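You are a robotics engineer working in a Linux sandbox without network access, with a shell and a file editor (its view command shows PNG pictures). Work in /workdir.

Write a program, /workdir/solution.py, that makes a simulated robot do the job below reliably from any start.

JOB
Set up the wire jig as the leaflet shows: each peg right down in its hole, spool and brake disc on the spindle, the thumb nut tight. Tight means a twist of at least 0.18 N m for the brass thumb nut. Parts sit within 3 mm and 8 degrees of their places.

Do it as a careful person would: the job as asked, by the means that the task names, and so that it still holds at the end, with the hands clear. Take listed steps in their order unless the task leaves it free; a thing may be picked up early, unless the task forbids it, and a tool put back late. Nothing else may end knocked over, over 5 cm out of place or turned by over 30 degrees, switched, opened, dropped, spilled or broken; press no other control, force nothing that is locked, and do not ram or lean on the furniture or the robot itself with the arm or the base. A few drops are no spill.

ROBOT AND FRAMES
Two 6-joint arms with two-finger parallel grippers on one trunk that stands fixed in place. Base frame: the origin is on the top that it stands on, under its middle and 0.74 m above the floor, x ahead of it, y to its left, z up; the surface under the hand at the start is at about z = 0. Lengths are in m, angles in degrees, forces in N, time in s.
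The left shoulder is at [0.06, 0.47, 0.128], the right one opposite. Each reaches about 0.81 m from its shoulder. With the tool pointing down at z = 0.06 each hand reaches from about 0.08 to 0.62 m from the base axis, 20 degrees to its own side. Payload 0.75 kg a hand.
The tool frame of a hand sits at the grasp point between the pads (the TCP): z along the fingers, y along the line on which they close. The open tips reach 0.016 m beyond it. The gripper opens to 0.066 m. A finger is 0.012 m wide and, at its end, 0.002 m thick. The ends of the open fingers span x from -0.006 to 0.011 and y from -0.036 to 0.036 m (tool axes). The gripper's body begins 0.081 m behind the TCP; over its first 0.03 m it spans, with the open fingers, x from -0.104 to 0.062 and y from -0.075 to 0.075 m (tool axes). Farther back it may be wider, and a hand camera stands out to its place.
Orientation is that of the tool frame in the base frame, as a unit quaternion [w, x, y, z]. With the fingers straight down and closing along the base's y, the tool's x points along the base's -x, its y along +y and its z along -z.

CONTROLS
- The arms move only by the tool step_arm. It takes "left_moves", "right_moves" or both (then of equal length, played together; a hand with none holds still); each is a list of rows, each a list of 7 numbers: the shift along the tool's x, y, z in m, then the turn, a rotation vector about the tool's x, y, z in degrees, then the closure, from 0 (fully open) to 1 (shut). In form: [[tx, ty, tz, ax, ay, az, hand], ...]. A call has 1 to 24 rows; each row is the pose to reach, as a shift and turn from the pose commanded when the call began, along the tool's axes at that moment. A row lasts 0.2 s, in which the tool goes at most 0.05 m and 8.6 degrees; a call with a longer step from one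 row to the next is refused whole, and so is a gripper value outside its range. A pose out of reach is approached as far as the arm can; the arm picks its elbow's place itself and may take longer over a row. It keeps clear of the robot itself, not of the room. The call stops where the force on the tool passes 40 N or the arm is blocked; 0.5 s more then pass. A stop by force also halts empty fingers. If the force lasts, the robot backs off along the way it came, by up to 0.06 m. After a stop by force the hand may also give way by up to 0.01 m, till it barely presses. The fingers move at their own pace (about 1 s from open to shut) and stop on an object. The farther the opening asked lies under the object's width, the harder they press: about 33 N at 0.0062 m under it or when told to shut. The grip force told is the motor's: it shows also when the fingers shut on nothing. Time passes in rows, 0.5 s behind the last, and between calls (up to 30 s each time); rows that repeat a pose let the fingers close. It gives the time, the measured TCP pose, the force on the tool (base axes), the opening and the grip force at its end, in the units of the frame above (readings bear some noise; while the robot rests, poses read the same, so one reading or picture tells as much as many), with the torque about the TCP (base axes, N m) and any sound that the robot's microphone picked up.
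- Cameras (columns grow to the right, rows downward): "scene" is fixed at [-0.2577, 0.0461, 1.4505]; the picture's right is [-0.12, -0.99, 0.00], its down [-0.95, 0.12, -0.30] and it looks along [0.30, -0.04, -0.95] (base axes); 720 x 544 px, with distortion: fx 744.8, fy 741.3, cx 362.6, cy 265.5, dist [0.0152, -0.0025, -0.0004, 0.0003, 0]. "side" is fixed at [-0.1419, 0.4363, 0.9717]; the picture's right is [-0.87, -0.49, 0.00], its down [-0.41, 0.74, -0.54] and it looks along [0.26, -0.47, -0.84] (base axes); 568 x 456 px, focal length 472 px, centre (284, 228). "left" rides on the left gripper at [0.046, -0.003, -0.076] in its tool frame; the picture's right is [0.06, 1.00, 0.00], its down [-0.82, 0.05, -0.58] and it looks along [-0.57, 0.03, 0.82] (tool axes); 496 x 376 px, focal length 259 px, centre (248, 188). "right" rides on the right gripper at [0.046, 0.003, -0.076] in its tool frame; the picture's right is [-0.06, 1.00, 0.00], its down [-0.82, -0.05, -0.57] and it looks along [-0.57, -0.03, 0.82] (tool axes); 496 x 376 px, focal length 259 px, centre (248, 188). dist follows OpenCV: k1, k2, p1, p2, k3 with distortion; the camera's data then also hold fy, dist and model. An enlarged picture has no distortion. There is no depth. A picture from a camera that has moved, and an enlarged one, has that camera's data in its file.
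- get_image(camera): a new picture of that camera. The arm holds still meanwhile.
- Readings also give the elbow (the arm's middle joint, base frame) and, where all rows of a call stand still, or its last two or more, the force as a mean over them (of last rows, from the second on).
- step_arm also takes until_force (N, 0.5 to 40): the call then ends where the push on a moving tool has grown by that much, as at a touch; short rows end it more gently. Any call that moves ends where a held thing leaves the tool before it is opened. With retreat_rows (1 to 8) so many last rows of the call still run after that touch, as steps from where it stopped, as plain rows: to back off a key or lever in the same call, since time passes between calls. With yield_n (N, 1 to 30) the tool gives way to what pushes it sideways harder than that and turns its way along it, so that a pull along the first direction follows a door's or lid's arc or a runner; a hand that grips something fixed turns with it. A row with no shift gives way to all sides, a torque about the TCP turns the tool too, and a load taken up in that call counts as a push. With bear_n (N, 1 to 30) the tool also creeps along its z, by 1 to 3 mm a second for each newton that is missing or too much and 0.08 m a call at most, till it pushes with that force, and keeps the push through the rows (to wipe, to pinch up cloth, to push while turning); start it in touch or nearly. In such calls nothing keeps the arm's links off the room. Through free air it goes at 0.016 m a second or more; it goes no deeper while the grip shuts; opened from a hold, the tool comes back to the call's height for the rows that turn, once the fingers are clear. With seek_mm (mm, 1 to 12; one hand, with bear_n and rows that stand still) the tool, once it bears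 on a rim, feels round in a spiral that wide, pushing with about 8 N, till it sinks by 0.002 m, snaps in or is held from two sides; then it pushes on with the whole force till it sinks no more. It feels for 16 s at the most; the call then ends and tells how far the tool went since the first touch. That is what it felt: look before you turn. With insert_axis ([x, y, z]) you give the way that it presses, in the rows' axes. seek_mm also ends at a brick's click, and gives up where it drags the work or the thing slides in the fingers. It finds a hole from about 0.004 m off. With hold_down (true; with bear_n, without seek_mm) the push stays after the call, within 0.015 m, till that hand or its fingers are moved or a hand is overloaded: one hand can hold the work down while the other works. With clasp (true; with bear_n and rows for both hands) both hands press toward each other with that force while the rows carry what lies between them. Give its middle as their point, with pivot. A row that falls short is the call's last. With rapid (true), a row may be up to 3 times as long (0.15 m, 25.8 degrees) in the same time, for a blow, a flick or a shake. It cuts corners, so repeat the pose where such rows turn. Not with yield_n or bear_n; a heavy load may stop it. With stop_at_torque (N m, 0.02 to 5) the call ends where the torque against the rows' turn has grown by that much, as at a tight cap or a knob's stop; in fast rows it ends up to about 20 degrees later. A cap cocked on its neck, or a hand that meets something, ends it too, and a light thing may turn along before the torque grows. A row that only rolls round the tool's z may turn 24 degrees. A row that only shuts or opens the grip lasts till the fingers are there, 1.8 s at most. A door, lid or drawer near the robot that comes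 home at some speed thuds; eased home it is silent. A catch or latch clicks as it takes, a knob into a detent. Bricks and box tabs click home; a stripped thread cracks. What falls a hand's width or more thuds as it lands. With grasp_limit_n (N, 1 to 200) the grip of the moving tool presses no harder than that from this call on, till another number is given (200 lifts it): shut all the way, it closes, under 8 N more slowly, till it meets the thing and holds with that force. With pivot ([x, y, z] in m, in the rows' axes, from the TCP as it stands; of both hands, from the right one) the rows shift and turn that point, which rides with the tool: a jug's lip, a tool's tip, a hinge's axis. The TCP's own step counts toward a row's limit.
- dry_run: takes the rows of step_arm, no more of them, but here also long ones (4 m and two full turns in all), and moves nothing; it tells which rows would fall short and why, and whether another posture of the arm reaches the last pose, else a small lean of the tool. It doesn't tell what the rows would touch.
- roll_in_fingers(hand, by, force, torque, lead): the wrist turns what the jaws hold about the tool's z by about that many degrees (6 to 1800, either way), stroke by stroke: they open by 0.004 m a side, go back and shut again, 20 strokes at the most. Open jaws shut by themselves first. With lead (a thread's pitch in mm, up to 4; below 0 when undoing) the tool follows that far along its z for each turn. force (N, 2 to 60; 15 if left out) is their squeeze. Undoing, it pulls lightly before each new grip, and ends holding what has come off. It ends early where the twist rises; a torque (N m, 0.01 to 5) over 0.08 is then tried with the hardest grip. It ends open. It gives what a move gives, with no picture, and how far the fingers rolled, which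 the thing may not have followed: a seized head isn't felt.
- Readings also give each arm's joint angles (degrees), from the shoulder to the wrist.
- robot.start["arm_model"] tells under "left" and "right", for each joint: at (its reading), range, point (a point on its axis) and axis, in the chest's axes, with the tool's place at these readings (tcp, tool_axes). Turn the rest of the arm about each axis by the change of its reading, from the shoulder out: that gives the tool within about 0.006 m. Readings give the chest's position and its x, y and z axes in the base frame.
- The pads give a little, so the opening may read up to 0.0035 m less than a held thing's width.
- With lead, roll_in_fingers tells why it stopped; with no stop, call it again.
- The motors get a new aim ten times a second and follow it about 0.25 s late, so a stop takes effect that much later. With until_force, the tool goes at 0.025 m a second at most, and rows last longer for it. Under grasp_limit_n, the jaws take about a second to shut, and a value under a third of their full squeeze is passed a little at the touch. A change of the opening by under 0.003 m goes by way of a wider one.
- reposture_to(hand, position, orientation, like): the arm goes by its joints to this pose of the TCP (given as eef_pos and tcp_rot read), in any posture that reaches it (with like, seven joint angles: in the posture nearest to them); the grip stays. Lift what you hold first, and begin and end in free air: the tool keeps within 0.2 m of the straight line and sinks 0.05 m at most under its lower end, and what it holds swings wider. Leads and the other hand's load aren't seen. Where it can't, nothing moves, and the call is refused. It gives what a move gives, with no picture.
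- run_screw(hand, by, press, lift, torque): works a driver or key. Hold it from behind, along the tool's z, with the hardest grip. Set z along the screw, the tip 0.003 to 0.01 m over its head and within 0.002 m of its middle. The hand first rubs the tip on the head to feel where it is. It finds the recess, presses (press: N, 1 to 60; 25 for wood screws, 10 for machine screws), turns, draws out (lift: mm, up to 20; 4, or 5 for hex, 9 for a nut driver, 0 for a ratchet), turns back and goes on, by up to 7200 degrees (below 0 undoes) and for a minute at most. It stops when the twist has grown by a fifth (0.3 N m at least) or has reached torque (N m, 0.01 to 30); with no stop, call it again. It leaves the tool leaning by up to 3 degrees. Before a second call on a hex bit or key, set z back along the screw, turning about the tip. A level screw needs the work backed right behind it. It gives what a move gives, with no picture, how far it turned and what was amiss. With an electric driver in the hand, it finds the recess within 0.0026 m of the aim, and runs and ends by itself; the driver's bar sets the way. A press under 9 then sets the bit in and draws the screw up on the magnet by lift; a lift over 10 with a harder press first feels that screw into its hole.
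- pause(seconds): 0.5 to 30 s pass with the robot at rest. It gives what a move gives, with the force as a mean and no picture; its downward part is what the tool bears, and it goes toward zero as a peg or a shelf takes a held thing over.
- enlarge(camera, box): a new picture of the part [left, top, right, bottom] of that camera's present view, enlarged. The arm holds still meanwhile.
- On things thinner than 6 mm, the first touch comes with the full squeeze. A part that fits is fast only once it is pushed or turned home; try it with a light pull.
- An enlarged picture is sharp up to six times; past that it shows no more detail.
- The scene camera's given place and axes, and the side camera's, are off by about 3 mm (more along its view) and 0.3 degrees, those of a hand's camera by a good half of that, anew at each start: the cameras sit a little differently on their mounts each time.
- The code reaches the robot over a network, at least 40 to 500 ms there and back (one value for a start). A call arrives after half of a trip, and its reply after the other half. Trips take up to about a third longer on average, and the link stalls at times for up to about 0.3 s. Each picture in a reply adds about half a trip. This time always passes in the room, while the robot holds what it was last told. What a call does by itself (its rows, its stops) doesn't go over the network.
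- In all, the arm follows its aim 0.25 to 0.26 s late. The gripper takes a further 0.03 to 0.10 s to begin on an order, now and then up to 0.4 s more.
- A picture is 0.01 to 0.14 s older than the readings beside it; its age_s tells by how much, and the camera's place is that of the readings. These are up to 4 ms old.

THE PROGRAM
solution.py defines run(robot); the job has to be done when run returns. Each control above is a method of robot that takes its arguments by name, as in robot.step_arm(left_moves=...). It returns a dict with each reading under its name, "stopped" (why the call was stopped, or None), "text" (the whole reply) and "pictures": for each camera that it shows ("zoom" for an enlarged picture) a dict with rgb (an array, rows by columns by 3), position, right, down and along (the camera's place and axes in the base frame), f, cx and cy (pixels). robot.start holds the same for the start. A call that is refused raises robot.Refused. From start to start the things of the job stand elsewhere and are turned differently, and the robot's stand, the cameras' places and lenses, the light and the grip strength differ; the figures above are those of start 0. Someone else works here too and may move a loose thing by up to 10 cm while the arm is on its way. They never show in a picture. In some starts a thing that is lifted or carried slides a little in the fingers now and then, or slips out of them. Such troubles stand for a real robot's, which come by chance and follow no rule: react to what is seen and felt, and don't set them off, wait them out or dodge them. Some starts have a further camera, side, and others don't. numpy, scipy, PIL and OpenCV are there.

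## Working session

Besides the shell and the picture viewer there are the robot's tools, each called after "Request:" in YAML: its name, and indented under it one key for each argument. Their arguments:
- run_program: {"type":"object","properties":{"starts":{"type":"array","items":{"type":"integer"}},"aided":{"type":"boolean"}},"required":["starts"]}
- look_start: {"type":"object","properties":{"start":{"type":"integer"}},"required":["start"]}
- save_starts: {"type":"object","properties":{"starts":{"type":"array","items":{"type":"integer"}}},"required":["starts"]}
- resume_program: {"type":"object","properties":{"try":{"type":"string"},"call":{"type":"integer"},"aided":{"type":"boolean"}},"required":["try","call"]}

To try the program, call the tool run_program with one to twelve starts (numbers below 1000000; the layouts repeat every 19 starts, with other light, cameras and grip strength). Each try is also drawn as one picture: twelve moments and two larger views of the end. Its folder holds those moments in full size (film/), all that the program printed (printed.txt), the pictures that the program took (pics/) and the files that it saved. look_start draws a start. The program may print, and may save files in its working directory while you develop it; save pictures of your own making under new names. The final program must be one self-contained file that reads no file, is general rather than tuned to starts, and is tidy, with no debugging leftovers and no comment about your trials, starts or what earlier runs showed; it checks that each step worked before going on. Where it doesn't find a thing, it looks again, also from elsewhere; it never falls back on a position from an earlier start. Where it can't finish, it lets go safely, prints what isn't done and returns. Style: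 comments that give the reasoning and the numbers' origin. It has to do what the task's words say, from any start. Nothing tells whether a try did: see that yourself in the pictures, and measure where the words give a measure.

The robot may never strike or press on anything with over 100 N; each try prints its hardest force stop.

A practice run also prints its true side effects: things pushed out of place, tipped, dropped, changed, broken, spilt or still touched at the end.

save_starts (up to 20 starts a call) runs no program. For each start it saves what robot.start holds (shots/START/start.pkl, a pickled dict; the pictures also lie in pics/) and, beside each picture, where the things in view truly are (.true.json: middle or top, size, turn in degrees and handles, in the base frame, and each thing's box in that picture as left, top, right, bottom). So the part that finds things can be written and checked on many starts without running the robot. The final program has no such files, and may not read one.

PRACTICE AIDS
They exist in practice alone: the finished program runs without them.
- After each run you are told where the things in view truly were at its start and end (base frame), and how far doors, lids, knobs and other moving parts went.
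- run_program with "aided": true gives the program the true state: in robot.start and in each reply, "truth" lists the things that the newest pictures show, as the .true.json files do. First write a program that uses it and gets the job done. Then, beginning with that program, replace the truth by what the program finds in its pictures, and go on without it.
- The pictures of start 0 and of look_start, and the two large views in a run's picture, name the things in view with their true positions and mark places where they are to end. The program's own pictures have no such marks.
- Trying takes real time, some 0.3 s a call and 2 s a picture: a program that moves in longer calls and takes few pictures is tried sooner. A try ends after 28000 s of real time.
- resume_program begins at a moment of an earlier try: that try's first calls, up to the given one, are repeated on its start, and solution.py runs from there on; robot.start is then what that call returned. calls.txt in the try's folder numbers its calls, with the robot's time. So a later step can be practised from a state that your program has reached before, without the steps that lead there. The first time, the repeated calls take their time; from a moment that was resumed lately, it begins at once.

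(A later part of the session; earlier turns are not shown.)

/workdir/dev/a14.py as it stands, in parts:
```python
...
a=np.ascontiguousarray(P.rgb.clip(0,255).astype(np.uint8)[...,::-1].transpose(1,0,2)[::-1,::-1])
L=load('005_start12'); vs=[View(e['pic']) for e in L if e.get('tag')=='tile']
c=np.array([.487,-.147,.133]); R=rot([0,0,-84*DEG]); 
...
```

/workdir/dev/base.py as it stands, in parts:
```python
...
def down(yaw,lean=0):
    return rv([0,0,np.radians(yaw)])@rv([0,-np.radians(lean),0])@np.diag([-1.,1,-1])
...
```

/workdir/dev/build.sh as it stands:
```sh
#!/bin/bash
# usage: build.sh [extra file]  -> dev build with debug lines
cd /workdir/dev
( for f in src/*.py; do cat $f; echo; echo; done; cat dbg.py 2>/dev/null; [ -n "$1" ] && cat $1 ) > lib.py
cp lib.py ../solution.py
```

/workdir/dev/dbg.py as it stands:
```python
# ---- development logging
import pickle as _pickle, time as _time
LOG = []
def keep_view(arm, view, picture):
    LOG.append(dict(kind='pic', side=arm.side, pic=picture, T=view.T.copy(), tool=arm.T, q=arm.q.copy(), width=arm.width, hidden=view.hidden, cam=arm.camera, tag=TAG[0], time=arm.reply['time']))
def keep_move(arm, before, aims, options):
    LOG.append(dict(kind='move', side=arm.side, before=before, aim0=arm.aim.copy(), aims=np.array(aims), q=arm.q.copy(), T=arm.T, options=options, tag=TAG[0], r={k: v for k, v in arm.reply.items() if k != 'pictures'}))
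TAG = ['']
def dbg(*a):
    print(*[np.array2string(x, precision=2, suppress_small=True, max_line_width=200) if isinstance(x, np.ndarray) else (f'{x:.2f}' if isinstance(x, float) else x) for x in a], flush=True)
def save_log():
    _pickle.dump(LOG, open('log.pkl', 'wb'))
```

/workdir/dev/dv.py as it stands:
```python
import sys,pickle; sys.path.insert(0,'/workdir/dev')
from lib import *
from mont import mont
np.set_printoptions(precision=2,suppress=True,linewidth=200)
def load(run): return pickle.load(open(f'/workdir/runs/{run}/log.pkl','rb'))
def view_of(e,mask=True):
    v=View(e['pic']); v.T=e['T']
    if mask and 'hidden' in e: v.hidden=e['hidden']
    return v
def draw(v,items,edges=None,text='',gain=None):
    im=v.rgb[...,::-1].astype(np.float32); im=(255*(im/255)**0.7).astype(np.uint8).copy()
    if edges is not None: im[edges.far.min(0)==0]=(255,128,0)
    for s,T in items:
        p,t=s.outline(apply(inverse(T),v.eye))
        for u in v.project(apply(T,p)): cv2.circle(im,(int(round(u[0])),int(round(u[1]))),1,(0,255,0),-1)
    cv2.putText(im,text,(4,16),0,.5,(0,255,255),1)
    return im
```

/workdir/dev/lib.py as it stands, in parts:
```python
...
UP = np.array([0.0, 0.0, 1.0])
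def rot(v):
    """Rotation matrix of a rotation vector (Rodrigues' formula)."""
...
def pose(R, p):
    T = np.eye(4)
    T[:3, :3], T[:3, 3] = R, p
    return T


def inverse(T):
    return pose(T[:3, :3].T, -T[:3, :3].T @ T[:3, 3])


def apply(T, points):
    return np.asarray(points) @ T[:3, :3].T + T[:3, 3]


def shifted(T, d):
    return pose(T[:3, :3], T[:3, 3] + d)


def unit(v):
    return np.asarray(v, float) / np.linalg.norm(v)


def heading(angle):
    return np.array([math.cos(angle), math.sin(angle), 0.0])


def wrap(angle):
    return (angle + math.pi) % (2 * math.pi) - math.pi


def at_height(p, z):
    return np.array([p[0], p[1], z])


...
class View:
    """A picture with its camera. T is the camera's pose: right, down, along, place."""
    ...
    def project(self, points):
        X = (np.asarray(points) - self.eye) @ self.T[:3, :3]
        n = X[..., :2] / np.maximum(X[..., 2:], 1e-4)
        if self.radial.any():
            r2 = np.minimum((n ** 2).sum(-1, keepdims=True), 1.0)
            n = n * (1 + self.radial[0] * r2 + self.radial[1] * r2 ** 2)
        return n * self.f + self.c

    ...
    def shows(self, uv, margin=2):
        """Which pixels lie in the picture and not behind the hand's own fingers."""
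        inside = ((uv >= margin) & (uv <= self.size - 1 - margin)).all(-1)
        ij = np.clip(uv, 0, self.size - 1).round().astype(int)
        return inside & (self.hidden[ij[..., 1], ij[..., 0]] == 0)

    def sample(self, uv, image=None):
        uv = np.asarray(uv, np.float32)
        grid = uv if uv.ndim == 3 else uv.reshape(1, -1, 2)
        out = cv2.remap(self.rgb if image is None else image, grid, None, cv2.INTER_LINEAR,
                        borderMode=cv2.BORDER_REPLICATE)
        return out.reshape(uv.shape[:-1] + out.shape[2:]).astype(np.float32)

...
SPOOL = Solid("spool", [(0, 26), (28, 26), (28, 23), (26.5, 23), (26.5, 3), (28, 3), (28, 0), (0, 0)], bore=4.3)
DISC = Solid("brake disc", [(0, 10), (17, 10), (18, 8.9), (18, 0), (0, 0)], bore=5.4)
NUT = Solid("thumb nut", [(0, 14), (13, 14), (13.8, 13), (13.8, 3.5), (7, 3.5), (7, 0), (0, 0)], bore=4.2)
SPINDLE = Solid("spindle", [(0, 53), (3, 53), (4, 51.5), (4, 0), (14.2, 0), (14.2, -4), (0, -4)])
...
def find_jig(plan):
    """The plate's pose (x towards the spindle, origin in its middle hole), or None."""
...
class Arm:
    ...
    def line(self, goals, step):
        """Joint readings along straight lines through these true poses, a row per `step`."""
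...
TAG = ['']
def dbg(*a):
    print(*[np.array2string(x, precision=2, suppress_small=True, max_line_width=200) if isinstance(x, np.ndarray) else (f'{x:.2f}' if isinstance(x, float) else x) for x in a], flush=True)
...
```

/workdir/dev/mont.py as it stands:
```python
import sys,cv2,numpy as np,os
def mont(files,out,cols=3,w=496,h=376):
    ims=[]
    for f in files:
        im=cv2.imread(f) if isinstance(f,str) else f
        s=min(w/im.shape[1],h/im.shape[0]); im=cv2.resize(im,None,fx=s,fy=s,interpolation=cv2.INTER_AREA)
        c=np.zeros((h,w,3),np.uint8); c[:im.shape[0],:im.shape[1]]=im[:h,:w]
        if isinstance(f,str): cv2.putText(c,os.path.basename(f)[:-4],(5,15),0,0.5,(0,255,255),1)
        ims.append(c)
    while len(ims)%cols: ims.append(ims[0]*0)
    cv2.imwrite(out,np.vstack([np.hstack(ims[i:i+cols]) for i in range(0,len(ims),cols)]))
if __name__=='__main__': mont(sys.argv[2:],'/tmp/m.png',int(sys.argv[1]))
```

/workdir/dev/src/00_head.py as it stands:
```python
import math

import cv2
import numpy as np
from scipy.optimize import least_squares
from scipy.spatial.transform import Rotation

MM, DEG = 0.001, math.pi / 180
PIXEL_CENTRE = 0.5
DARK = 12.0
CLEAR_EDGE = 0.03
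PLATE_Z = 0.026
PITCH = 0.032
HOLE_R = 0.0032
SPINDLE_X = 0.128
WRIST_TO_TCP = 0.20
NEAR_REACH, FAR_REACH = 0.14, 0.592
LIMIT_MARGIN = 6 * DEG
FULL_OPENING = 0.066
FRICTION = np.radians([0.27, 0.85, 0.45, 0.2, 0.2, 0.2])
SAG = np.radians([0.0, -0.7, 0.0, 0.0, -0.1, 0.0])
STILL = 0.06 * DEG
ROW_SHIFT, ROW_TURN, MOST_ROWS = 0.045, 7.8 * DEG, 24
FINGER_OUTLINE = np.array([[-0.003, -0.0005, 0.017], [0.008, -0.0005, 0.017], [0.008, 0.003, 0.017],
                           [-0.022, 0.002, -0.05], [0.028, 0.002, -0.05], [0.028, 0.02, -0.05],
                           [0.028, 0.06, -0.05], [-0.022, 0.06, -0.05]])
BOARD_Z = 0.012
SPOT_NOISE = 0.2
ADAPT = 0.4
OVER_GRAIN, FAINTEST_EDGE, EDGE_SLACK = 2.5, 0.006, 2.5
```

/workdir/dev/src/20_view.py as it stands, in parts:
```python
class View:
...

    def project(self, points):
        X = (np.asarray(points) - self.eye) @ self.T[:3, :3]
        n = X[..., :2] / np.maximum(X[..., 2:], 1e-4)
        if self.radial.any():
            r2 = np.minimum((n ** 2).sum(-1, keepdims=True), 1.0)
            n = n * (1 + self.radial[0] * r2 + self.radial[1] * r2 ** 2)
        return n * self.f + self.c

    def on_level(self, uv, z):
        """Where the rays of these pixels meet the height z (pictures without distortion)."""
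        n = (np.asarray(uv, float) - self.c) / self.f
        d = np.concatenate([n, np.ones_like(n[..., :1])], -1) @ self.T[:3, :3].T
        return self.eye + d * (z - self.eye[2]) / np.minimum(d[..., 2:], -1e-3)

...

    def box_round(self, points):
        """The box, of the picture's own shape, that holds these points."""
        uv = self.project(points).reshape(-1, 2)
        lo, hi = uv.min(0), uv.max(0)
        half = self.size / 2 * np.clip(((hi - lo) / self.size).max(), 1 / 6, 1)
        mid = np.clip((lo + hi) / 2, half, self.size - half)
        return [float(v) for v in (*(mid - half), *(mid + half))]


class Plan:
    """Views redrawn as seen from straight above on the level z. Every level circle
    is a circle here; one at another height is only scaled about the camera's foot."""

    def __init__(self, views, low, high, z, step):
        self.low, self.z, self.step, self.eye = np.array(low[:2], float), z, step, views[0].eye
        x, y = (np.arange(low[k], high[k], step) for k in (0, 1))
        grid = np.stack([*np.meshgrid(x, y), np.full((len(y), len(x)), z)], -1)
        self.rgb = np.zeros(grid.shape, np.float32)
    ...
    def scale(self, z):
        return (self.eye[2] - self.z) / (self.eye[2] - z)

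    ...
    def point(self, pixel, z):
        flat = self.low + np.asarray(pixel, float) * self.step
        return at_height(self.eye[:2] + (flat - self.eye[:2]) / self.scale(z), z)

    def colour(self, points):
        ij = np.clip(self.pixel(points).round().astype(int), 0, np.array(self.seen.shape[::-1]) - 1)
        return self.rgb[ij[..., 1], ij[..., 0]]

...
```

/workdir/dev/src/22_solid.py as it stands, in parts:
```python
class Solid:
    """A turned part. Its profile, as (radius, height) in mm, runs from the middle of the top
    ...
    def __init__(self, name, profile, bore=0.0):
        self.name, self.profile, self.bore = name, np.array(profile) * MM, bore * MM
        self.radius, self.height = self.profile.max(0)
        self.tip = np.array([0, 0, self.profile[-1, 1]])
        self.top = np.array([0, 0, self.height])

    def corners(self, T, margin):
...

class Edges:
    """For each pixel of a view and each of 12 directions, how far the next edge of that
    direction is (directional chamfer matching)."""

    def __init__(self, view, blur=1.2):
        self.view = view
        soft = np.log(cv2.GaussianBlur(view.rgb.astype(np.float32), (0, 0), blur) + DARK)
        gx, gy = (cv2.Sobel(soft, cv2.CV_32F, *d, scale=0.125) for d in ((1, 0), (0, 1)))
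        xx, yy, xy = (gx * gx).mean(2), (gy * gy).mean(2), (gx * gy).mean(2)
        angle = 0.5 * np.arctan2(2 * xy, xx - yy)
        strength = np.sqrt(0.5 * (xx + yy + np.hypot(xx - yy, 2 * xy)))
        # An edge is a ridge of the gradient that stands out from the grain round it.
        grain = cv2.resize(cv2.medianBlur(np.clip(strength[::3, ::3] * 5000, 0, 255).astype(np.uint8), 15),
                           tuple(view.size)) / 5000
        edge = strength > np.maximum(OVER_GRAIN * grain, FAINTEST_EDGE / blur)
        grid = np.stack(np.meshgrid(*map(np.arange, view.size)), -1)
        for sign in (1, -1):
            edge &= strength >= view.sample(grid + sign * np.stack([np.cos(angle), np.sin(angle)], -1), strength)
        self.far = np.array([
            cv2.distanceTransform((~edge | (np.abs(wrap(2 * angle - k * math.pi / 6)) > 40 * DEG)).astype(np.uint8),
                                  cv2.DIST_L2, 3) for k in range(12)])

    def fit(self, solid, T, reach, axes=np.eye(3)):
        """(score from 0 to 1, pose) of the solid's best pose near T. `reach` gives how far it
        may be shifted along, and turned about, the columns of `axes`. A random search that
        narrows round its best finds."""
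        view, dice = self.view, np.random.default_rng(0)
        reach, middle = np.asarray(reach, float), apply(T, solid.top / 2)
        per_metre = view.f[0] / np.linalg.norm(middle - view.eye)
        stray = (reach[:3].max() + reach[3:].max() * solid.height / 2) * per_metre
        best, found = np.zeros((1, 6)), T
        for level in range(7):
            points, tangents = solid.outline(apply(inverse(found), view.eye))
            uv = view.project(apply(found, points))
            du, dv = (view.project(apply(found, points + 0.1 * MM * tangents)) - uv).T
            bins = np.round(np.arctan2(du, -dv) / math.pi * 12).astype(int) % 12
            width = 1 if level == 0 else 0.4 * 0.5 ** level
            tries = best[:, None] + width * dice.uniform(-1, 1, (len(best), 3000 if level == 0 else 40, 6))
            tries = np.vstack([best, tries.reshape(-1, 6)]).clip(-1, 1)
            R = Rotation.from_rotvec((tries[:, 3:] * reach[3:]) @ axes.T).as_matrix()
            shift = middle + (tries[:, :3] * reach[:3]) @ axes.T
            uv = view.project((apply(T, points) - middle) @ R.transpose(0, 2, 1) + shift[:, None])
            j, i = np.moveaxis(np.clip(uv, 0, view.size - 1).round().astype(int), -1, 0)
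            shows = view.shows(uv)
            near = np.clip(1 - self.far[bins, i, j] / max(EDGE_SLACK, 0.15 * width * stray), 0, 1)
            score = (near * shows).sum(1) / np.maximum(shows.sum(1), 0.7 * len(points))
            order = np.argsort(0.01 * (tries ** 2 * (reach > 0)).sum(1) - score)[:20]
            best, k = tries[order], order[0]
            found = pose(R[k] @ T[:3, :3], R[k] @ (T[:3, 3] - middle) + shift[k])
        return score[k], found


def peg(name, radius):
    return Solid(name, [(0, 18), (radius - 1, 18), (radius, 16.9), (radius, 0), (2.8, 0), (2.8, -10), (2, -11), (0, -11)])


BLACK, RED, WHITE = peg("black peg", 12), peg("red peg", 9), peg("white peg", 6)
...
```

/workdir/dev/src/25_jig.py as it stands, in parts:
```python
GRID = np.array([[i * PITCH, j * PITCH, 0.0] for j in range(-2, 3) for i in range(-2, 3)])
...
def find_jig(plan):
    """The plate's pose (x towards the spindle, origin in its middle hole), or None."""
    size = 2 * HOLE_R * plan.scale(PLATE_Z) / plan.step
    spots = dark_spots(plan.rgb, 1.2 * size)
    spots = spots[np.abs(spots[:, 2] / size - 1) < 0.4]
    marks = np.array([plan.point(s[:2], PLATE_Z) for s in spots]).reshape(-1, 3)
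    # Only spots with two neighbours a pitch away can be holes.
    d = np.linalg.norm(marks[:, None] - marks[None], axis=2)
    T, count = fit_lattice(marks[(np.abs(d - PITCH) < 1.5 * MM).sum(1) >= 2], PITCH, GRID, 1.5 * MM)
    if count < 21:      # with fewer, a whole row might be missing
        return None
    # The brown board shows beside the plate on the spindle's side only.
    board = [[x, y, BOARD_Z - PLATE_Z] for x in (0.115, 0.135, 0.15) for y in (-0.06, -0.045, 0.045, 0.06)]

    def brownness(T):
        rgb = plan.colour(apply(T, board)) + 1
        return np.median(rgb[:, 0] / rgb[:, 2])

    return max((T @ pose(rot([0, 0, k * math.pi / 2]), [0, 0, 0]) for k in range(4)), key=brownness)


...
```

View /tmp/m.png

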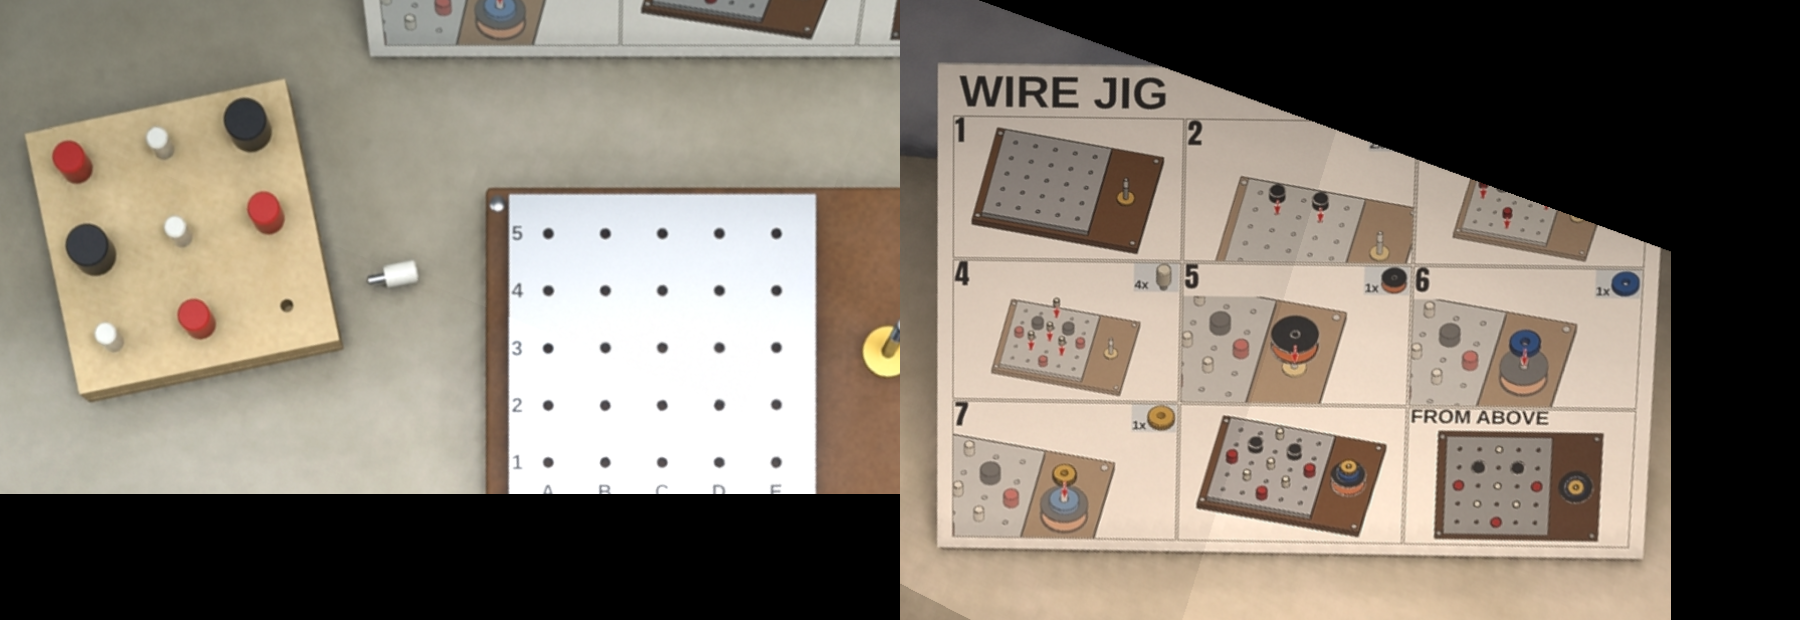

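```bash
cd /workdir/dev; cat > a15.py <<'E'
from dv import *
L=load('005_start1'); vs=[View(e['pic']) for e in L if e.get('tag')=='tile']; sc=View([e for e in L if e.get('tag')=='scene'][0]['pic'])
uv=np.array([[291,142],[480,197],[521,73],[305,13]],float); C=np.array([[-.21,0,0],[.21,0,0],[.21,.297,0],[-.21,.297,0]])
def P(x): return pose(rot([0,0,x[3]])@rot([x[4],0,0]),x[:3])
f=least_squares(lambda x:(sc.project(apply(P(x),C))-uv).ravel(),[.4,0,0,-1.57,1.0]); print(f.x*[1e3,1e3,1e3,57.3,57.3],f.fun)
T=P(f.x); u,v=np.meshgrid(np.arange(-.22,.22,.0004),np.arange(.307,-.01,-.0004)); G=apply(T,np.stack([u,v,0*u],-1))
b=np.zeros(G.shape,np.uint8)
for w in vs:
    uv=w.project(G); m=w.shows(uv); b[m]=w.sample(uv)[m][:,::-1]
for k in range(-200,201,50): cv2.putText(b,str(k),(int((k+220)/.4),12),0,.4,(0,0,255)); cv2.line(b,(int((k+220)/.4),0),(int((k+220)/.4),25),(0,0,255))
cv2.imwrite('/tmp/m.png',b)
E
python3 a15.py
```

```text
[375.28 -31.63  16.78 -83.92  60.32] [ 0.61  0.19 -1.11 -0.11  0.83 -0.13 -0.39  0.07]
```

View /tmp/m.png

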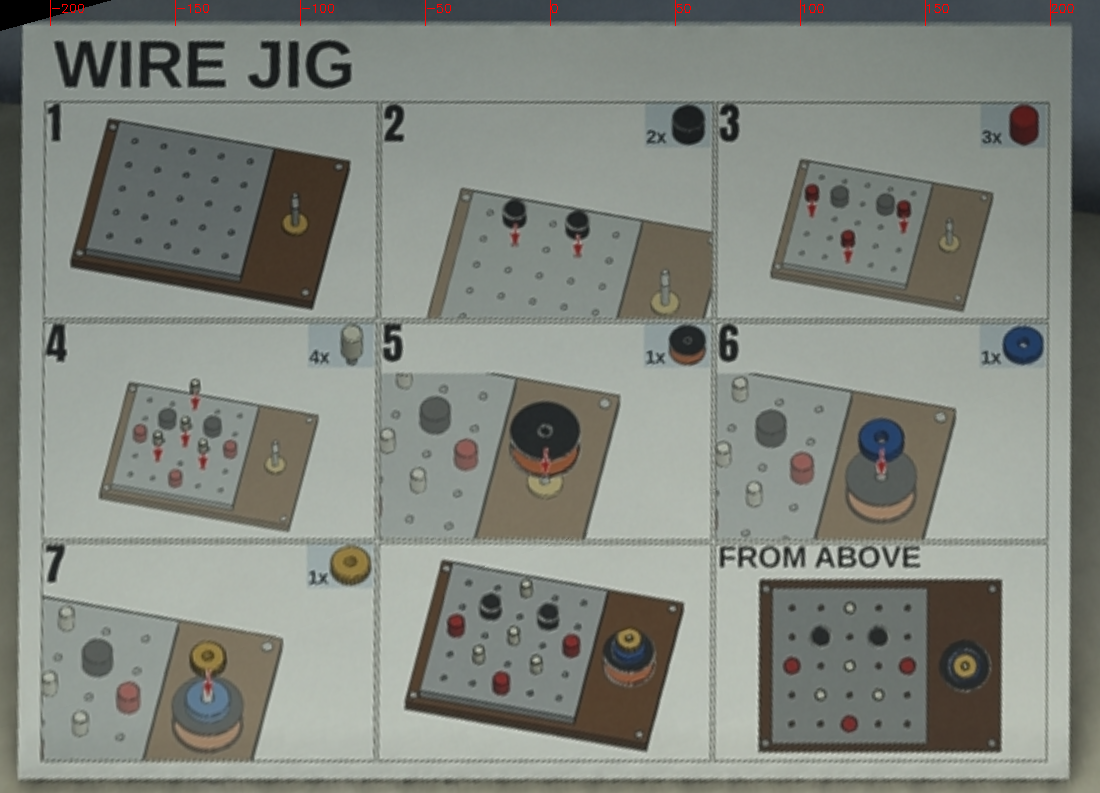

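```bash
cd /workdir && cp -r dev/src dev/src_old && python3 - <<'E'
s=open('/workdir/dev/src/20_view.py').read()
s=s[:s.index('class Plan:')]
s+='''def from_above(views, low, high, step):
    """Views of one fixed camera, joined and redrawn as if it looked straight down. A level
    circle is then a circle of one size wherever it lies; a pixel is `step` wide on the table."""
    eye = views[0].eye
    w, h = (round((high[k] - low[k]) / step) for k in (0, 1))
    plan = View(dict(rgb=np.zeros((h, w, 3), np.float32), f=eye[2] / step, position=eye,
                     cx=(eye[0] - low[0]) / step, cy=(high[1] - eye[1]) / step,
                     right=[1, 0, 0], down=[0, -1, 0], along=[0, 0, -1]))
    table, seen = plan.on_level(plan.pixels(), 0.0), np.zeros((h, w), bool)
    for view in views:
        uv = view.project(table)
        part, rgb = view.shows(uv), view.sample(uv)
        both = part & seen
        if both.sum() > 500:    # each picture has an exposure of its own
            rgb *= np.median((plan.rgb[both] + 1) / (rgb[both] + 1), axis=0)
        plan.rgb[part] = rgb[part]
        seen |= part
    plan.hidden[~seen] = 1
    return plan
'''
s=s.replace('''    def project(self, points):''','''    def pixels(self):
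        return np.stack(np.meshgrid(*map(np.arange, self.size)), -1)

    def project(self, points):''')
s=s.replace('''    def box_round(self''','''    def colours(self, points):
        return self.sample(self.project(points)) + 1

    def box_round(self''')
open('/workdir/dev/src/20_view.py','w').write(s)

s=open('/workdir/dev/src/22_solid.py').read()
a=s.index('class Edges:'); b=s.index('def peg(')
solid=s[:a]; kinds=s[b:]
solid=solid.replace('''        self.top = np.array([0, 0, self.height])
''','''        self.middle, self.span = UP * self.height / 2, self.height / 2
''')
solid+='''class Drawing:
    """Flat polygons, with their corners in mm, to be fitted like a Solid."""

    def __init__(self, polygons, spacing):
        self.points, self.tangents = [], []
        for polygon in polygons:
            corners = np.c_[polygon, np.zeros(len(polygon))] * MM
            for a, b in zip(corners, np.roll(corners, -1, axis=0)):
                n = round(np.linalg.norm(b - a) / spacing)
                self.points += [a + (b - a) * (k + 0.5) / n for k in range(n)]
                self.tangents += [unit(b - a)] * n
        self.points, self.tangents = np.array(self.points), np.array(self.tangents)
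        self.middle, self.span = self.points.mean(0), self.points.std(0).max()

    def outline(self, eye):
        return self.points, self.tangents


def rectangle(left, bottom, right, top):
    return [(left, bottom), (right, bottom), (right, top), (left, top)]


'''
open('/workdir/dev/src/22_solid.py','w').write(solid+kinds)
open('/workdir/dev/src/23_edges.py','w').write('''class Edges:
    """For each pixel of a view and each of 12 directions, how far the next edge of that
    direction is (directional chamfer matching). Steps of log brightness count, as they are
    the same in light and shade."""

    def __init__(self, view, blur=1.2):
        self.view, self.slack = view, 2 * blur
        soft = np.log(cv2.GaussianBlur(view.rgb.astype(np.float32), (0, 0), blur) + DARK)
        gx, gy = (cv2.Sobel(soft, cv2.CV_32F, *d, scale=0.125) for d in ((1, 0), (0, 1)))
        xx, yy, xy = (gx * gx).mean(2), (gy * gy).mean(2), (gx * gy).mean(2)
        angle = 0.5 * np.arctan2(2 * xy, xx - yy)
        strength = np.sqrt(0.5 * (xx + yy + np.hypot(xx - yy, 2 * xy)))
        # An edge is a ridge of the gradient that stands out from the grain round it.
        coarse = np.clip(strength[::3, ::3] * 5000, 0, 255).astype(np.uint8)
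        grain = cv2.resize(cv2.medianBlur(coarse, 15), tuple(view.size)) / 5000
        edge = strength > np.maximum(OVER_GRAIN * grain, FAINTEST_EDGE / blur)
        normal = np.stack([np.cos(angle), np.sin(angle)], -1)
        for sign in (1, -1):
            edge &= strength >= view.sample(view.pixels() + sign * normal, strength)
        self.far = np.empty((12, *edge.shape), np.float32)
        for k in range(12):     # a doubled angle is the same for both senses of an edge
            others = ~edge | (np.abs(wrap(2 * angle - k * math.pi / 6)) > 40 * DEG)
            self.far[k] = cv2.distanceTransform(others.astype(np.uint8), cv2.DIST_L2, 3)

    def trace(self, shape, T):
        """The shape's edge points that show in the pose T, and their directions' numbers."""
        points, tangents = shape.outline(apply(inverse(T), self.view.eye))
        du, dv = (self.view.project(apply(T, points + 0.1 * MM * tangents))
                  - self.view.project(apply(T, points))).T
        return points, np.round(np.arctan2(du, -dv) / math.pi * 12).astype(int) % 12

    def fit(self, shape, T, reach, axes=np.eye(3)):
        """(score from 0 to 1, pose) of the shape's best pose near T. `reach` gives how far it
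        may be shifted along, and turned about, the columns of `axes`. A random search that
        narrows round its best finds."""
        view, dice = self.view, np.random.default_rng(0)
        reach, middle = np.asarray(reach, float), apply(T, shape.middle)
        stray = (reach[:3].max() + reach[3:].max() * shape.span) * view.f[0] / np.linalg.norm(middle - view.eye)
        best, found = np.zeros((1, 6)), T
        for level in range(7):
            points, ways = self.trace(shape, found)
            width, count = (0.4 * 0.5 ** level, 40) if level else (1, int(np.clip(stray ** 2, 200, 3000)))
            tries = best[:, None] + width * dice.uniform(-1, 1, (len(best), count, 6))
            tries = np.vstack([best, tries.reshape(-1, 6)]).clip(-1, 1)
            R = Rotation.from_rotvec((tries[:, 3:] * reach[3:]) @ axes.T).as_matrix()
            shift = middle + (tries[:, :3] * reach[:3]) @ axes.T
            uv = view.project((apply(T, points) - middle) @ R.transpose(0, 2, 1) + shift[:, None])
            j, i = np.moveaxis(np.clip(uv, 0, view.size - 1).round().astype(int), -1, 0)
            shows = view.shows(uv)
            near = np.clip(1 - self.far[ways, i, j] / max(self.slack, 0.15 * width * stray), 0, 1)
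            score = (near * shows).sum(1) / np.maximum(shows.sum(1), 0.7 * len(points))
            order = np.argsort(0.01 * (tries ** 2 * (reach > 0)).sum(1) - score)[:20]
            best, k = tries[order], order[0]
            found = pose(R[k] @ T[:3, :3], R[k] @ (T[:3, 3] - middle) + shift[k])
        return score[k], found

    def search(self, shape, poses, allowed, most):
        """In a view from above: the best places for the shape, turned and raised as in one of
        `poses`, where the mask `allowed` is set."""
        view = self.view
        near = [cv2.convertScaleAbs(np.clip(1 - far / (1.25 * self.slack), 0, 1), alpha=255) for far in self.far]
        (w, h), best, which = view.size, np.zeros(allowed.shape, np.float32), np.zeros(allowed.shape, np.uint8)
        for k, T in enumerate(poses):
            T = shifted(T, at_height(view.eye - apply(T, shape.middle), 0))     # right under the camera
            points, ways = self.trace(shape, T)
            offsets = (view.project(apply(T, points)) - view.c).round().astype(int)
            marks = np.unique(np.c_[offsets, ways], axis=0)
            total = np.zeros((h, w), np.uint16)
            for dx, dy, way in marks[(np.abs(marks[:, :2]) < view.size).all(1)]:
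                total[max(-dy, 0):h - max(dy, 0), max(-dx, 0):w - max(dx, 0)] += \\
                    near[way][max(dy, 0):h - max(-dy, 0), max(dx, 0):w - max(-dx, 0)]
            score = total * np.float32(1 / len(marks))
            which[score > best] = k
            best = np.maximum(best, score)
        best[~allowed], found = 0, []
        for _ in range(most):
            _, top, _, (j, i) = cv2.minMaxLoc(best)
            if top > 0:
                T = poses[which[i, j]]
                middle = apply(T, shape.middle)
                found.append(shifted(T, view.on_level([j, i], middle[2]) - middle))
                cv2.circle(best, (j, i), int(np.abs(offsets).max()), 0, -1)
        return found
''')
s=open('/workdir/dev/src/25_jig.py').read()
s=s.replace('''    size = 2 * HOLE_R * plan.scale(PLATE_Z) / plan.step
''','''    size = 2 * HOLE_R * plan.f[0] / (plan.eye[2] - PLATE_Z)
''').replace('''    marks = np.array([plan.point(s[:2], PLATE_Z) for s in spots]).reshape(-1, 3)
''','''    marks = plan.on_level(spots[:, :2], PLATE_Z)
''').replace("rgb = plan.colour(apply(T, board)) + 1","rgb = plan.colours(apply(T, board))")
open('/workdir/dev/src/25_jig.py','w').write(s)
open('/workdir/dev/src/26_leaflet.py','w').write('''# The leaflet is an A3 sheet that leans back by 30 degrees. Its frame: the origin in the middle
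# of its lower edge, x to the right, y up the sheet. Drawn here, in mm: its border and its three
# dark pictures of the board. The last of them is the one "from above".
LEAFLET_SLOPE, LEAFLET_Z = 60 * DEG, 0.006
PANEL_LINES = [rectangle(85.8, 10, 182.6, 78), rectangle(91, 13.5, 153, 74.8)]
PANEL = Drawing(PANEL_LINES, 3 * MM)
LEAFLET = Drawing([rectangle(-210, 0, 210, 297), PANEL_LINES[0],
                   [(-40.6, 85.5), (55.4, 69.3), (40.6, 10), (-55.8, 27)],
                   [(-175.6, 260.3), (-78.8, 244), (-93.6, 185.4), (-190.4, 202)]], 15 * MM)
PANEL_MIDDLE, PANEL_SCALE = np.array([0.122, 0.0442, 0.0]), 0.361


def find_leaflet(view):
    """The leaflet's pose, or None. It stands ahead of the robot and faces it."""
    edges, R = Edges(view, blur=0.8), rot([0, 0, -math.pi / 2]) @ rot([LEAFLET_SLOPE, 0, 0])
    finds = [edges.fit(LEAFLET, pose(R, [x, y, LEAFLET_Z]), [0.05, 0.05, 0, 0, 0, 20 * DEG])
             for x in np.arange(0.27, 0.62, 0.08) for y in np.arange(-0.24, 0.25, 0.08)]
    score, T = edges.fit(LEAFLET, max(finds, key=lambda f: f[0])[1], [0.01, 0.01, 0.006, 0, 0, 2 * DEG])
    dbg('leaflet', score, sorted(round(float(f[0]), 2) for f in finds)[-4:])  # DBG
    return T if score > LEAFLET_SCORE else None


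def read_pattern(view, leaflet):
    """{hole's number: kind of peg} from the picture "from above", or None if it isn't clear."""
    score, T = Edges(view).fit(PANEL, leaflet, [0.015, 0.015, 0.015, 0, 0, 3 * DEG], leaflet[:3, :3])
    ring = np.array([heading(k * math.pi / 4) for k in range(8)])
    pattern = {}
    for hole, node in enumerate(PANEL_MIDDLE + PANEL_SCALE * GRID):
        # Printed radii in mm: a hole 1.1, a white peg 2.2, a red one 3.2, a black one 4.3.
        core, rim, plate = (np.median(view.colours(apply(T, node + r * MM * ring)), 0) for r in (0.5, 2.7, 5.5))
        core, rim = core / plate, rim / plate
        TAG.append((core, rim))  # DBG
        if rim[0] > 1.5 * rim[1]:
            pattern[hole] = RED
        elif rim.mean() < 0.6 and core.mean() < 0.6:
            pattern[hole] = BLACK
        elif core.mean() > 1.15:
            pattern[hole] = WHITE
        elif core.mean() > 0.95 or rim.mean() < 0.8:    # no empty hole either
            return None
    dbg('panel', score)  # DBG
    return pattern if score > 0.4 and pattern else None
''')
E
echo "LEAFLET_SCORE = 0.3" >> dev/src/00_head.py; sed -i 's/^OVER_GRAIN.*/OVER_GRAIN, FAINTEST_EDGE = 2.5, 0.006/; s/^BOARD_Z = .*/BOARD_Z = 0.013/' dev/src/00_head.py; dev/build.sh; cd dev; cat > a16.py <<'E'
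from dv import *
import json,time
ims=[]
for s in range(19):
    S=pickle.load(open(f'/workdir/shots/{s}/start.pkl','rb')); v=View(S['pictures']['scene']); t=time.time()
    T=find_leaflet(v)
    if T is not None:
        print(s,apply(T,[0,.0965/.5,0])*1e3,T[2,3]*1e3,np.degrees(math.atan2(T[1,0],T[0,0])),'%.1f'%(time.time()-t))
    ims.append(draw(v,[(LEAFLET,T)] if T is not None else [],None,str(s)))
mont(ims,'/tmp/m.png',5,360,272)
E
python3 a16.py
```

```text
leaflet 0.73 [0.26, 0.37, 0.48, 0.65]
0 [469.84 -19.37 177.41] 10.26627243140535 -89.98855384916632 6.3
leaflet 0.67 [0.3, 0.37, 0.53, 0.59]
1 [471.22 -18.99 179.06] 11.916728190683818 -84.38023478218973 5.8
leaflet 0.62 [0.28, 0.29, 0.37, 0.59]
2 [545.09 -50.34 174.47] 7.329846105050261 -87.4463795834401 6.0
leaflet 0.62 [0.31, 0.34, 0.35, 0.47]
3 [548.61 -58.72 179.07] 11.929956702367516 -90.33922929033041 6.0
leaflet 0.61 [0.29, 0.29, 0.37, 0.54]
4 [540.   -64.92 178.07] 10.930287569326111 -90.75585719950496 5.4
leaflet 0.60 [0.37, 0.37, 0.58, 0.58]
5 [568.87  23.97 174.22] 7.07402507717414 -96.38250751619901 5.4
leaflet 0.74 [0.34, 0.36, 0.36, 0.64]
6 [504.99 -67.18 177.93] 10.78816273227784 -86.68550706270777 5.0
leaflet 0.77 [0.38, 0.41, 0.59, 0.76]
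7 [473.44  18.46 171.59] 4.447535595195381 -90.08956854172939 4.5
leaflet 0.79 [0.29, 0.31, 0.39, 0.73]
8 [599.58 -19.99 176.17] 9.023971615306422 -95.08766550237735 5.2
leaflet 0.72 [0.29, 0.32, 0.62, 0.62]
9 [525.17 -39.13 177.24] 10.09353628700417 -92.07019043593033 5.1
leaflet 0.77 [0.4, 0.41, 0.7, 0.71]
10 [548.56  38.63 176.16] 9.015673308691783 -96.69324592379968 5.3
leaflet 0.75 [0.39, 0.39, 0.71, 0.71]
11 [504.16 -44.3  175.77] 8.623051754546598 -91.69672109128174 5.0
leaflet 0.54 [0.23, 0.25, 0.37, 0.45]
12 [ 495.75 -149.06  179.14] 12.00000000000001 -85.41758926930741 5.3
leaflet 0.90 [0.31, 0.37, 0.55, 0.87]
13 [536.99  63.54 174.42] 7.281540288499505 -77.11798792709979 5.0
leaflet 0.78 [0.74, 0.74, 0.74, 0.74]
14 [407.96  36.44 174.9 ] 7.758676077559312 -87.73205649189707 5.1
leaflet 0.78 [0.29, 0.45, 0.53, 0.73]
15 [630.77  59.63 175.07] 7.927693618155845 -89.94830883565052 5.4
leaflet 0.74 [0.25, 0.36, 0.37, 0.65]
16 [385.36 -75.75 178.5 ] 11.35288217274552 -89.18457268371318 5.1
leaflet 0.63 [0.27, 0.27, 0.63, 0.63]
17 [566.76   0.61 173.2 ] 6.053609882767846 -88.77565056392547 5.3
leaflet 0.70 [0.64, 0.64, 0.64, 0.64]
18 [ 564.37 -119.8   176.36] 9.220078006629592 -86.93319672650594 5.4
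```

```bash
cd /workdir && sed -i 's/^LEAFLET_SCORE.*/LEAFLET_SCORE = 0.45/' dev/src/00_head.py && sed -i 's/60 \* DEG, 0.006/60 * DEG, 0.009/' dev/src/26_leaflet.py && cat >> dev/src/00_head.py <<'E'
BLOCK_Z, BLOCK_HALF = 0.021, 0.075
COLLAR_Z = 0.017
AREA = np.array([[-0.10, -0.60], [0.68, 0.60]])
E
cat > dev/src/27_bench.py <<'E'
BLOCK = Drawing([rectangle(-75, -75, 75, 75)], 6 * MM)


class Part:
    def __init__(self, kind, T, score=1.0):
        self.kind, self.T, self.score = kind, T, score

    @property
    def middle(self):
        return apply(self.T, self.kind.middle)


def lying(kind, way, place):
    """The pose of a part on its side at `place` on the ground, its top towards `way`."""
    R = rot([0, 0, way]) @ rot([0, math.pi / 2, 0])
    return pose(R, np.asarray(place) + kind.radius * UP - R @ kind.middle)


def coloured_like(view, kind, T):
    """Whether the colour at that pose fits the kind. The limits are wide, for colour casts
    and for gleams, which make black grey and brass white."""
    ring = np.array([heading(k * math.pi / 8) for k in range(16)])
    r, g, b = np.median(view.colours(apply(T, 0.65 * kind.radius * ring + (kind.height - 2 * MM) * UP)), 0)
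    around = np.median(view.colours(apply(T, kind.middle) + (kind.radius + 15 * MM) * ring).mean(1))
    light, grey = (r + g + b) / 3 / around, max(r, g, b) < 1.5 * min(r, g, b) + 8
    TAG[-1:] = [TAG[0]] if len(TAG) == 1 else []; COL[:] = [r, g, b, light]  # DBG
    return {BLACK: grey and light < 1.0, SPOOL: grey and light < 1.2, WHITE: grey and light > 0.45,
            RED: r > 1.3 * g and b > 0.65 * g, DISC: b > 1.2 * r,
            NUT: g > 0.65 * r and (r > 1.3 * b or light > 1.0)}[kind]


def box_gap(points, T, low, high):
    """Signed distances of points from a box."""
    local = apply(inverse(T), points)
    d = np.maximum(low - local, local - high)
    return np.linalg.norm(np.maximum(d, 0), axis=1) + np.minimum(d.max(1), 0)


def post_gap(points, T, radius, bottom, top):
    """Signed distances of points from a cylinder round the z axis of T."""
    x, y, z = apply(inverse(T), points).T
    side, end = np.hypot(x, y) - radius, np.maximum(bottom - z, z - top)
    return np.hypot(np.maximum(side, 0), np.maximum(end, 0)) + np.minimum(np.maximum(side, end), 0)


class Bench:
    """What stands on the table, as far as it has been seen."""

    def __init__(self, shoulders):
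        self.jig = self.leaflet = self.block = None
        self.loose, self.fitted = [], []
        # The trunk is a pole on a foot; each arm stands on a drum on a flat plate.
        self.posts = [(np.eye(4), 0.022, 0, 1), (np.eye(4), 0.05, 0, 0.06)]
        for shoulder in shoulders:
            foot = pose(np.eye(3), at_height(shoulder, 0))
            self.posts += [(foot, 0.058, 0, 0.17), (foot, 0.105, 0, 0.02)]

    @property
    def holes(self):
        return apply(self.jig, GRID)

    @property
    def spindle(self):
        return pose(np.eye(3), at_height(apply(self.jig, [SPINDLE_X, 0, 0]), COLLAR_Z))

    def slabs(self):
        """The plate, the peg block and the jig's board as boxes, the highest first."""
        slabs = []
        if self.jig is not None:
            slabs += [(self.jig, [-0.086, -0.098, -1], [0.086, 0.086, 0]),
                      (self.jig, [-0.100, -0.100, -1], [0.168, 0.092, BOARD_Z - PLATE_Z])]
        if self.block is not None:
            slabs.insert(1, (self.block, [-BLOCK_HALF, -BLOCK_HALF, -1], [BLOCK_HALF, BLOCK_HALF, 0]))
        return slabs

    def gaps(self, points, but=()):
        """Each point's distance from the nearest thing, the parts `but` left out."""
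        gaps = [points[:, 2]] + [box_gap(points, *slab) for slab in self.slabs()]
        gaps += [post_gap(points, *post) for post in self.posts]
        gaps += [post_gap(points, part.T, part.kind.radius, part.kind.tip[2], part.kind.height)
                 for part in self.loose + self.fitted if part not in but]
        if self.jig is not None:
            gaps.append(post_gap(points, self.spindle, 0.005, 0, SPINDLE.height))
        if self.leaflet is not None:
            gaps.append(box_gap(points, self.leaflet, [-0.215, -0.01, -0.2], [0.215, 0.3, 0.004]))
        return np.min(gaps, axis=0)

    def rest(self, view, kind, T):
        """A pose found on the table's level, moved along the line of sight onto what is there."""
        middle = apply(T, kind.middle)
        for frame, low, high in self.slabs():
            raised = view.on_level(view.project(middle), middle[2] + frame[2, 3] + high[2])
            if box_gap(at_height(raised, 0)[None], frame, low, high)[0] < 0:
                return shifted(T, raised - middle)
        return T

    def open_ground(self, plan):
        """The pixels of a view from above in which a loose part might show."""
        mask = 1 - plan.hidden
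        if self.leaflet is not None:
            sheet = plan.project(apply(self.leaflet, [[x, y, 0] for x in (-0.21, 0.21) for y in (0, 0.297)]))
            cv2.fillConvexPoly(mask, cv2.convexHull(sheet.clip(-2e4, 2e4).astype(np.int32)), 0)
        taken = [(T[:3, 3], radius) for T, radius, _, _ in self.posts]
        taken += [(part.middle, part.kind.radius) for part in self.fitted] + [(self.spindle[:3, 3], 0.012)]
        for place, radius in taken:
            cv2.circle(mask, [int(v) for v in plan.project(place)], int(radius * plan.f[0] / plan.eye[2]), 0, -1)
        return mask > 0

    def spot_block(self, edges):
        poses = [pose(rot([0, 0, k * 2 * DEG]), BLOCK_Z * UP) for k in range(45)]
        allowed = self.open_ground(edges.view)
        finds = [edges.fit(BLOCK, T, [3 * MM, 3 * MM, 0, 0, 0, 2 * DEG]) for T in edges.search(BLOCK, poses, allowed, 3)]
        dbg('block', [round(float(f[0]), 2) for f in finds])  # DBG
        score, T = max(finds, key=lambda find: find[0], default=(0, None))
        return T if score > 0.45 else None

    def spot(self, edges, kind, on_side, least=0.3):
        """The parts of a kind that a view from above seems to show, the likeliest first."""
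        view, parts = edges.view, []
        poses = [lying(kind, k * math.pi / 12, np.zeros(3)) for k in range(24)] if on_side else [np.eye(4)]
        for T in edges.search(kind, poses, self.open_ground(view), 14):
            score, T = edges.fit(kind, self.rest(view, kind, T), [3 * MM, 3 * MM, 0, 0, 0, on_side * 12 * DEG])
            ok = coloured_like(view, kind, T); SPOTS.append((kind, on_side, score, T, ok, list(COL)))  # DBG
            if score > least and coloured_like(view, kind, T):
                parts.append(Part(kind, T, score))
        return sorted(parts, key=lambda part: -part.score)
E
sed -i 's/    TAG\[-1:\] = .*; COL/    COL/' dev/src/27_bench.py; sed -i 's/        TAG.append((core, rim))  # DBG/        NODES.append((core, rim))  # DBG/' dev/src/26_leaflet.py; echo "COL, SPOTS, NODES = [], [], []" >> dev/dbg.py; dev/build.sh; cd dev; cat > a17.py <<'E'
from dv import *
import time
ims=[]
for s in (1,2,3,12):
    L=load(f'005_start{s}'); vs=[View(e['pic']) for e in L if e.get('tag')=='tile']; e=[e for e in L if e.get('tag')=='scene'][0]; sc=View(e['pic'])
    t=time.time(); P=from_above(vs,*AREA,.0007); E=Edges(P,1.0); t1=time.time()
    B=Bench([[.06,.47,.128],[.06,-.47,.128]]); B.jig=find_jig(P); t2=time.time(); B.leaflet=find_leaflet(sc); t3=time.time(); B.block=B.spot_block(E); t4=time.time()
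    print('start',s,B.jig[:3,3]*1e3,B.block[:3,3]*1e3,'%.1f %.1f %.1f %.1f'%(t1-t,t2-t1,t3-t2,t4-t3)); items=[]
    for kind,side in [(k,False) for k in (BLACK,RED,WHITE,SPOOL,DISC,NUT)]+[(k,True) for k in (BLACK,RED,WHITE)]:
        SPOTS.clear(); t=time.time(); ps=B.spot(E,kind,side)
        print(kind.name.ljust(10),side,'%.1fs'%(time.time()-t),' '.join('%.2f%s'%(x[2],'*' if x[4] else '') for x in sorted(SPOTS,key=lambda x:-x[2])[:9]))
        items+=[(kind,p.T) for p in ps if p.score>.5]
    ims.append(cv2.rotate(draw(P,items+[(BLOCK,B.block)],E),cv2.ROTATE_90_COUNTERCLOCKWISE))
mont(ims[2:3],'/tmp/m.png',1,1700,1100)
E
python3 a17.py
```

```text
leaflet 0.72 [0.31, 0.41, 0.54, 0.64]
block [0.62, 0.54, 0.5]
start 1 [217.12  -4.88  26.  ] [142.7  252.57  21.  ] 2.7 0.1 4.9 1.7
black peg  False 0.8s 0.74* 0.74* 0.44 0.32 0.31* 0.31 0.31 0.29 0.25*
red peg    False 0.6s 0.78* 0.75* 0.66* 0.55* 0.52* 0.38 0.35 0.31 0.30
white peg  False 0.6s 0.69* 0.68* 0.67* 0.66* 0.57* 0.57* 0.49* 0.46 0.42*
spool      False 1.4s 0.77* 0.25* 0.23 0.20 0.19* 0.16* 0.16* 0.15* 0.14*
brake disc False 1.0s 0.70* 0.32 0.26 0.23 0.22 0.20 0.19 0.19 0.19
thumb nut  False 0.9s 0.75* 0.39 0.36 0.33* 0.28* 0.25 0.24* 0.23* 0.23
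black peg  True 1.8s 0.51* 0.37 0.32* 0.32* 0.28 0.25* 0.24* 0.23* 0.20
red peg    True 1.9s 0.55 0.42 0.37 0.37 0.28 0.25 0.24 0.21 0.20
white peg  True 1.6s 0.49 0.48* 0.39 0.36* 0.36* 0.34* 0.32* 0.30* 0.28*
leaflet 0.81 [0.31, 0.32, 0.68, 0.8]
block [0.92, 0.51, 0.49]
start 2 [320.51 -20.59  26.  ] [236.67 216.68  21.  ] 2.1 0.1 5.4 1.7
black peg  False 0.9s 0.82* 0.81* 0.40 0.39 0.39 0.33 0.31* 0.27 0.25
red peg    False 0.8s 0.80* 0.78* 0.77* 0.42 0.40 0.38 0.38 0.37 0.32
white peg  False 0.8s 0.73* 0.70* 0.69* 0.67* 0.41* 0.31* 0.30 0.24* 0.23*
spool      False 1.8s 0.30* 0.28* 0.24* 0.21* 0.17 0.14 0.10* 0.09* 0.08
brake disc False 1.2s 0.64* 0.28 0.27 0.22 0.21 0.20 0.19 0.18 0.18
thumb nut  False 1.1s 0.54* 0.46 0.45 0.30 0.27 0.26 0.25* 0.22 0.21
black peg  True 1.8s 0.46 0.45 0.40* 0.36* 0.36 0.34 0.33 0.33* 0.33*
red peg    True 1.7s 0.49 0.47 0.38 0.37 0.35 0.34 0.34 0.33 0.33
white peg  True 1.6s 0.51* 0.45* 0.44* 0.44 0.41* 0.37* 0.34* 0.32* 0.32*
leaflet 0.84 [0.36, 0.38, 0.39, 0.73]
block [0.7, 0.52, 0.5]
start 3 [280.9  -15.37  26.  ] [344.75 256.23  21.  ] 1.6 0.1 5.3 1.7
black peg  False 0.9s 0.76* 0.56* 0.43 0.35 0.33 0.32 0.31 0.30 0.26
red peg    False 0.8s 0.74* 0.72* 0.65* 0.43* 0.40 0.36 0.35 0.34 0.34
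white peg  False 0.7s 0.67* 0.67* 0.65* 0.60* 0.58* 0.46* 0.40* 0.34 0.28
spool      False 1.8s 0.45* 0.21 0.16 0.13* 0.12* 0.11* 0.09* 0.09* 0.09*
brake disc False 1.1s 0.65* 0.24 0.22 0.21 0.20 0.20 0.19 0.19 0.18
thumb nut  False 1.0s 0.74* 0.40 0.33 0.24 0.22 0.22* 0.22 0.21 0.21*
black peg  True 1.8s 0.43 0.42* 0.41* 0.39 0.34* 0.33 0.30 0.30 0.24*
red peg    True 1.7s 0.46 0.44 0.43 0.36 0.33 0.33 0.30 0.30 0.28
white peg  True 1.5s 0.51 0.48* 0.48* 0.47 0.46* 0.39* 0.37 0.34* 0.34*
leaflet 0.78 [0.32, 0.32, 0.6, 0.62]
block [0.66, 0.52, 0.51]
start 12 [235.56 -15.81  26.  ] [334.71 175.74  21.  ] 1.5 0.1 5.2 1.6
black peg  False 0.9s 0.74* 0.54* 0.39 0.38 0.33 0.33 0.33 0.28 0.25
red peg    False 0.8s 0.76* 0.76* 0.64* 0.60* 0.42* 0.38 0.38 0.37 0.35
white peg  False 0.7s 0.70* 0.68* 0.66* 0.59* 0.57* 0.56* 0.50* 0.43* 0.41
spool      False 1.6s 0.71* 0.25* 0.25 0.25* 0.21 0.17* 0.12 0.11* 0.11
brake disc False 1.1s 0.71* 0.27 0.23 0.22 0.21 0.21 0.20 0.19 0.19
thumb nut  False 1.0s 0.76* 0.40 0.37 0.27* 0.26 0.26 0.23 0.23* 0.22
black peg  True 1.8s 0.45* 0.41 0.41* 0.31 0.30 0.29 0.29* 0.27 0.24*
red peg    True 1.6s 0.51 0.46 0.40 0.40 0.39 0.31 0.29 0.29 0.24
white peg  True 1.5s 0.54 0.48 0.47* 0.47 0.45 0.42* 0.42* 0.38* 0.37*
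```

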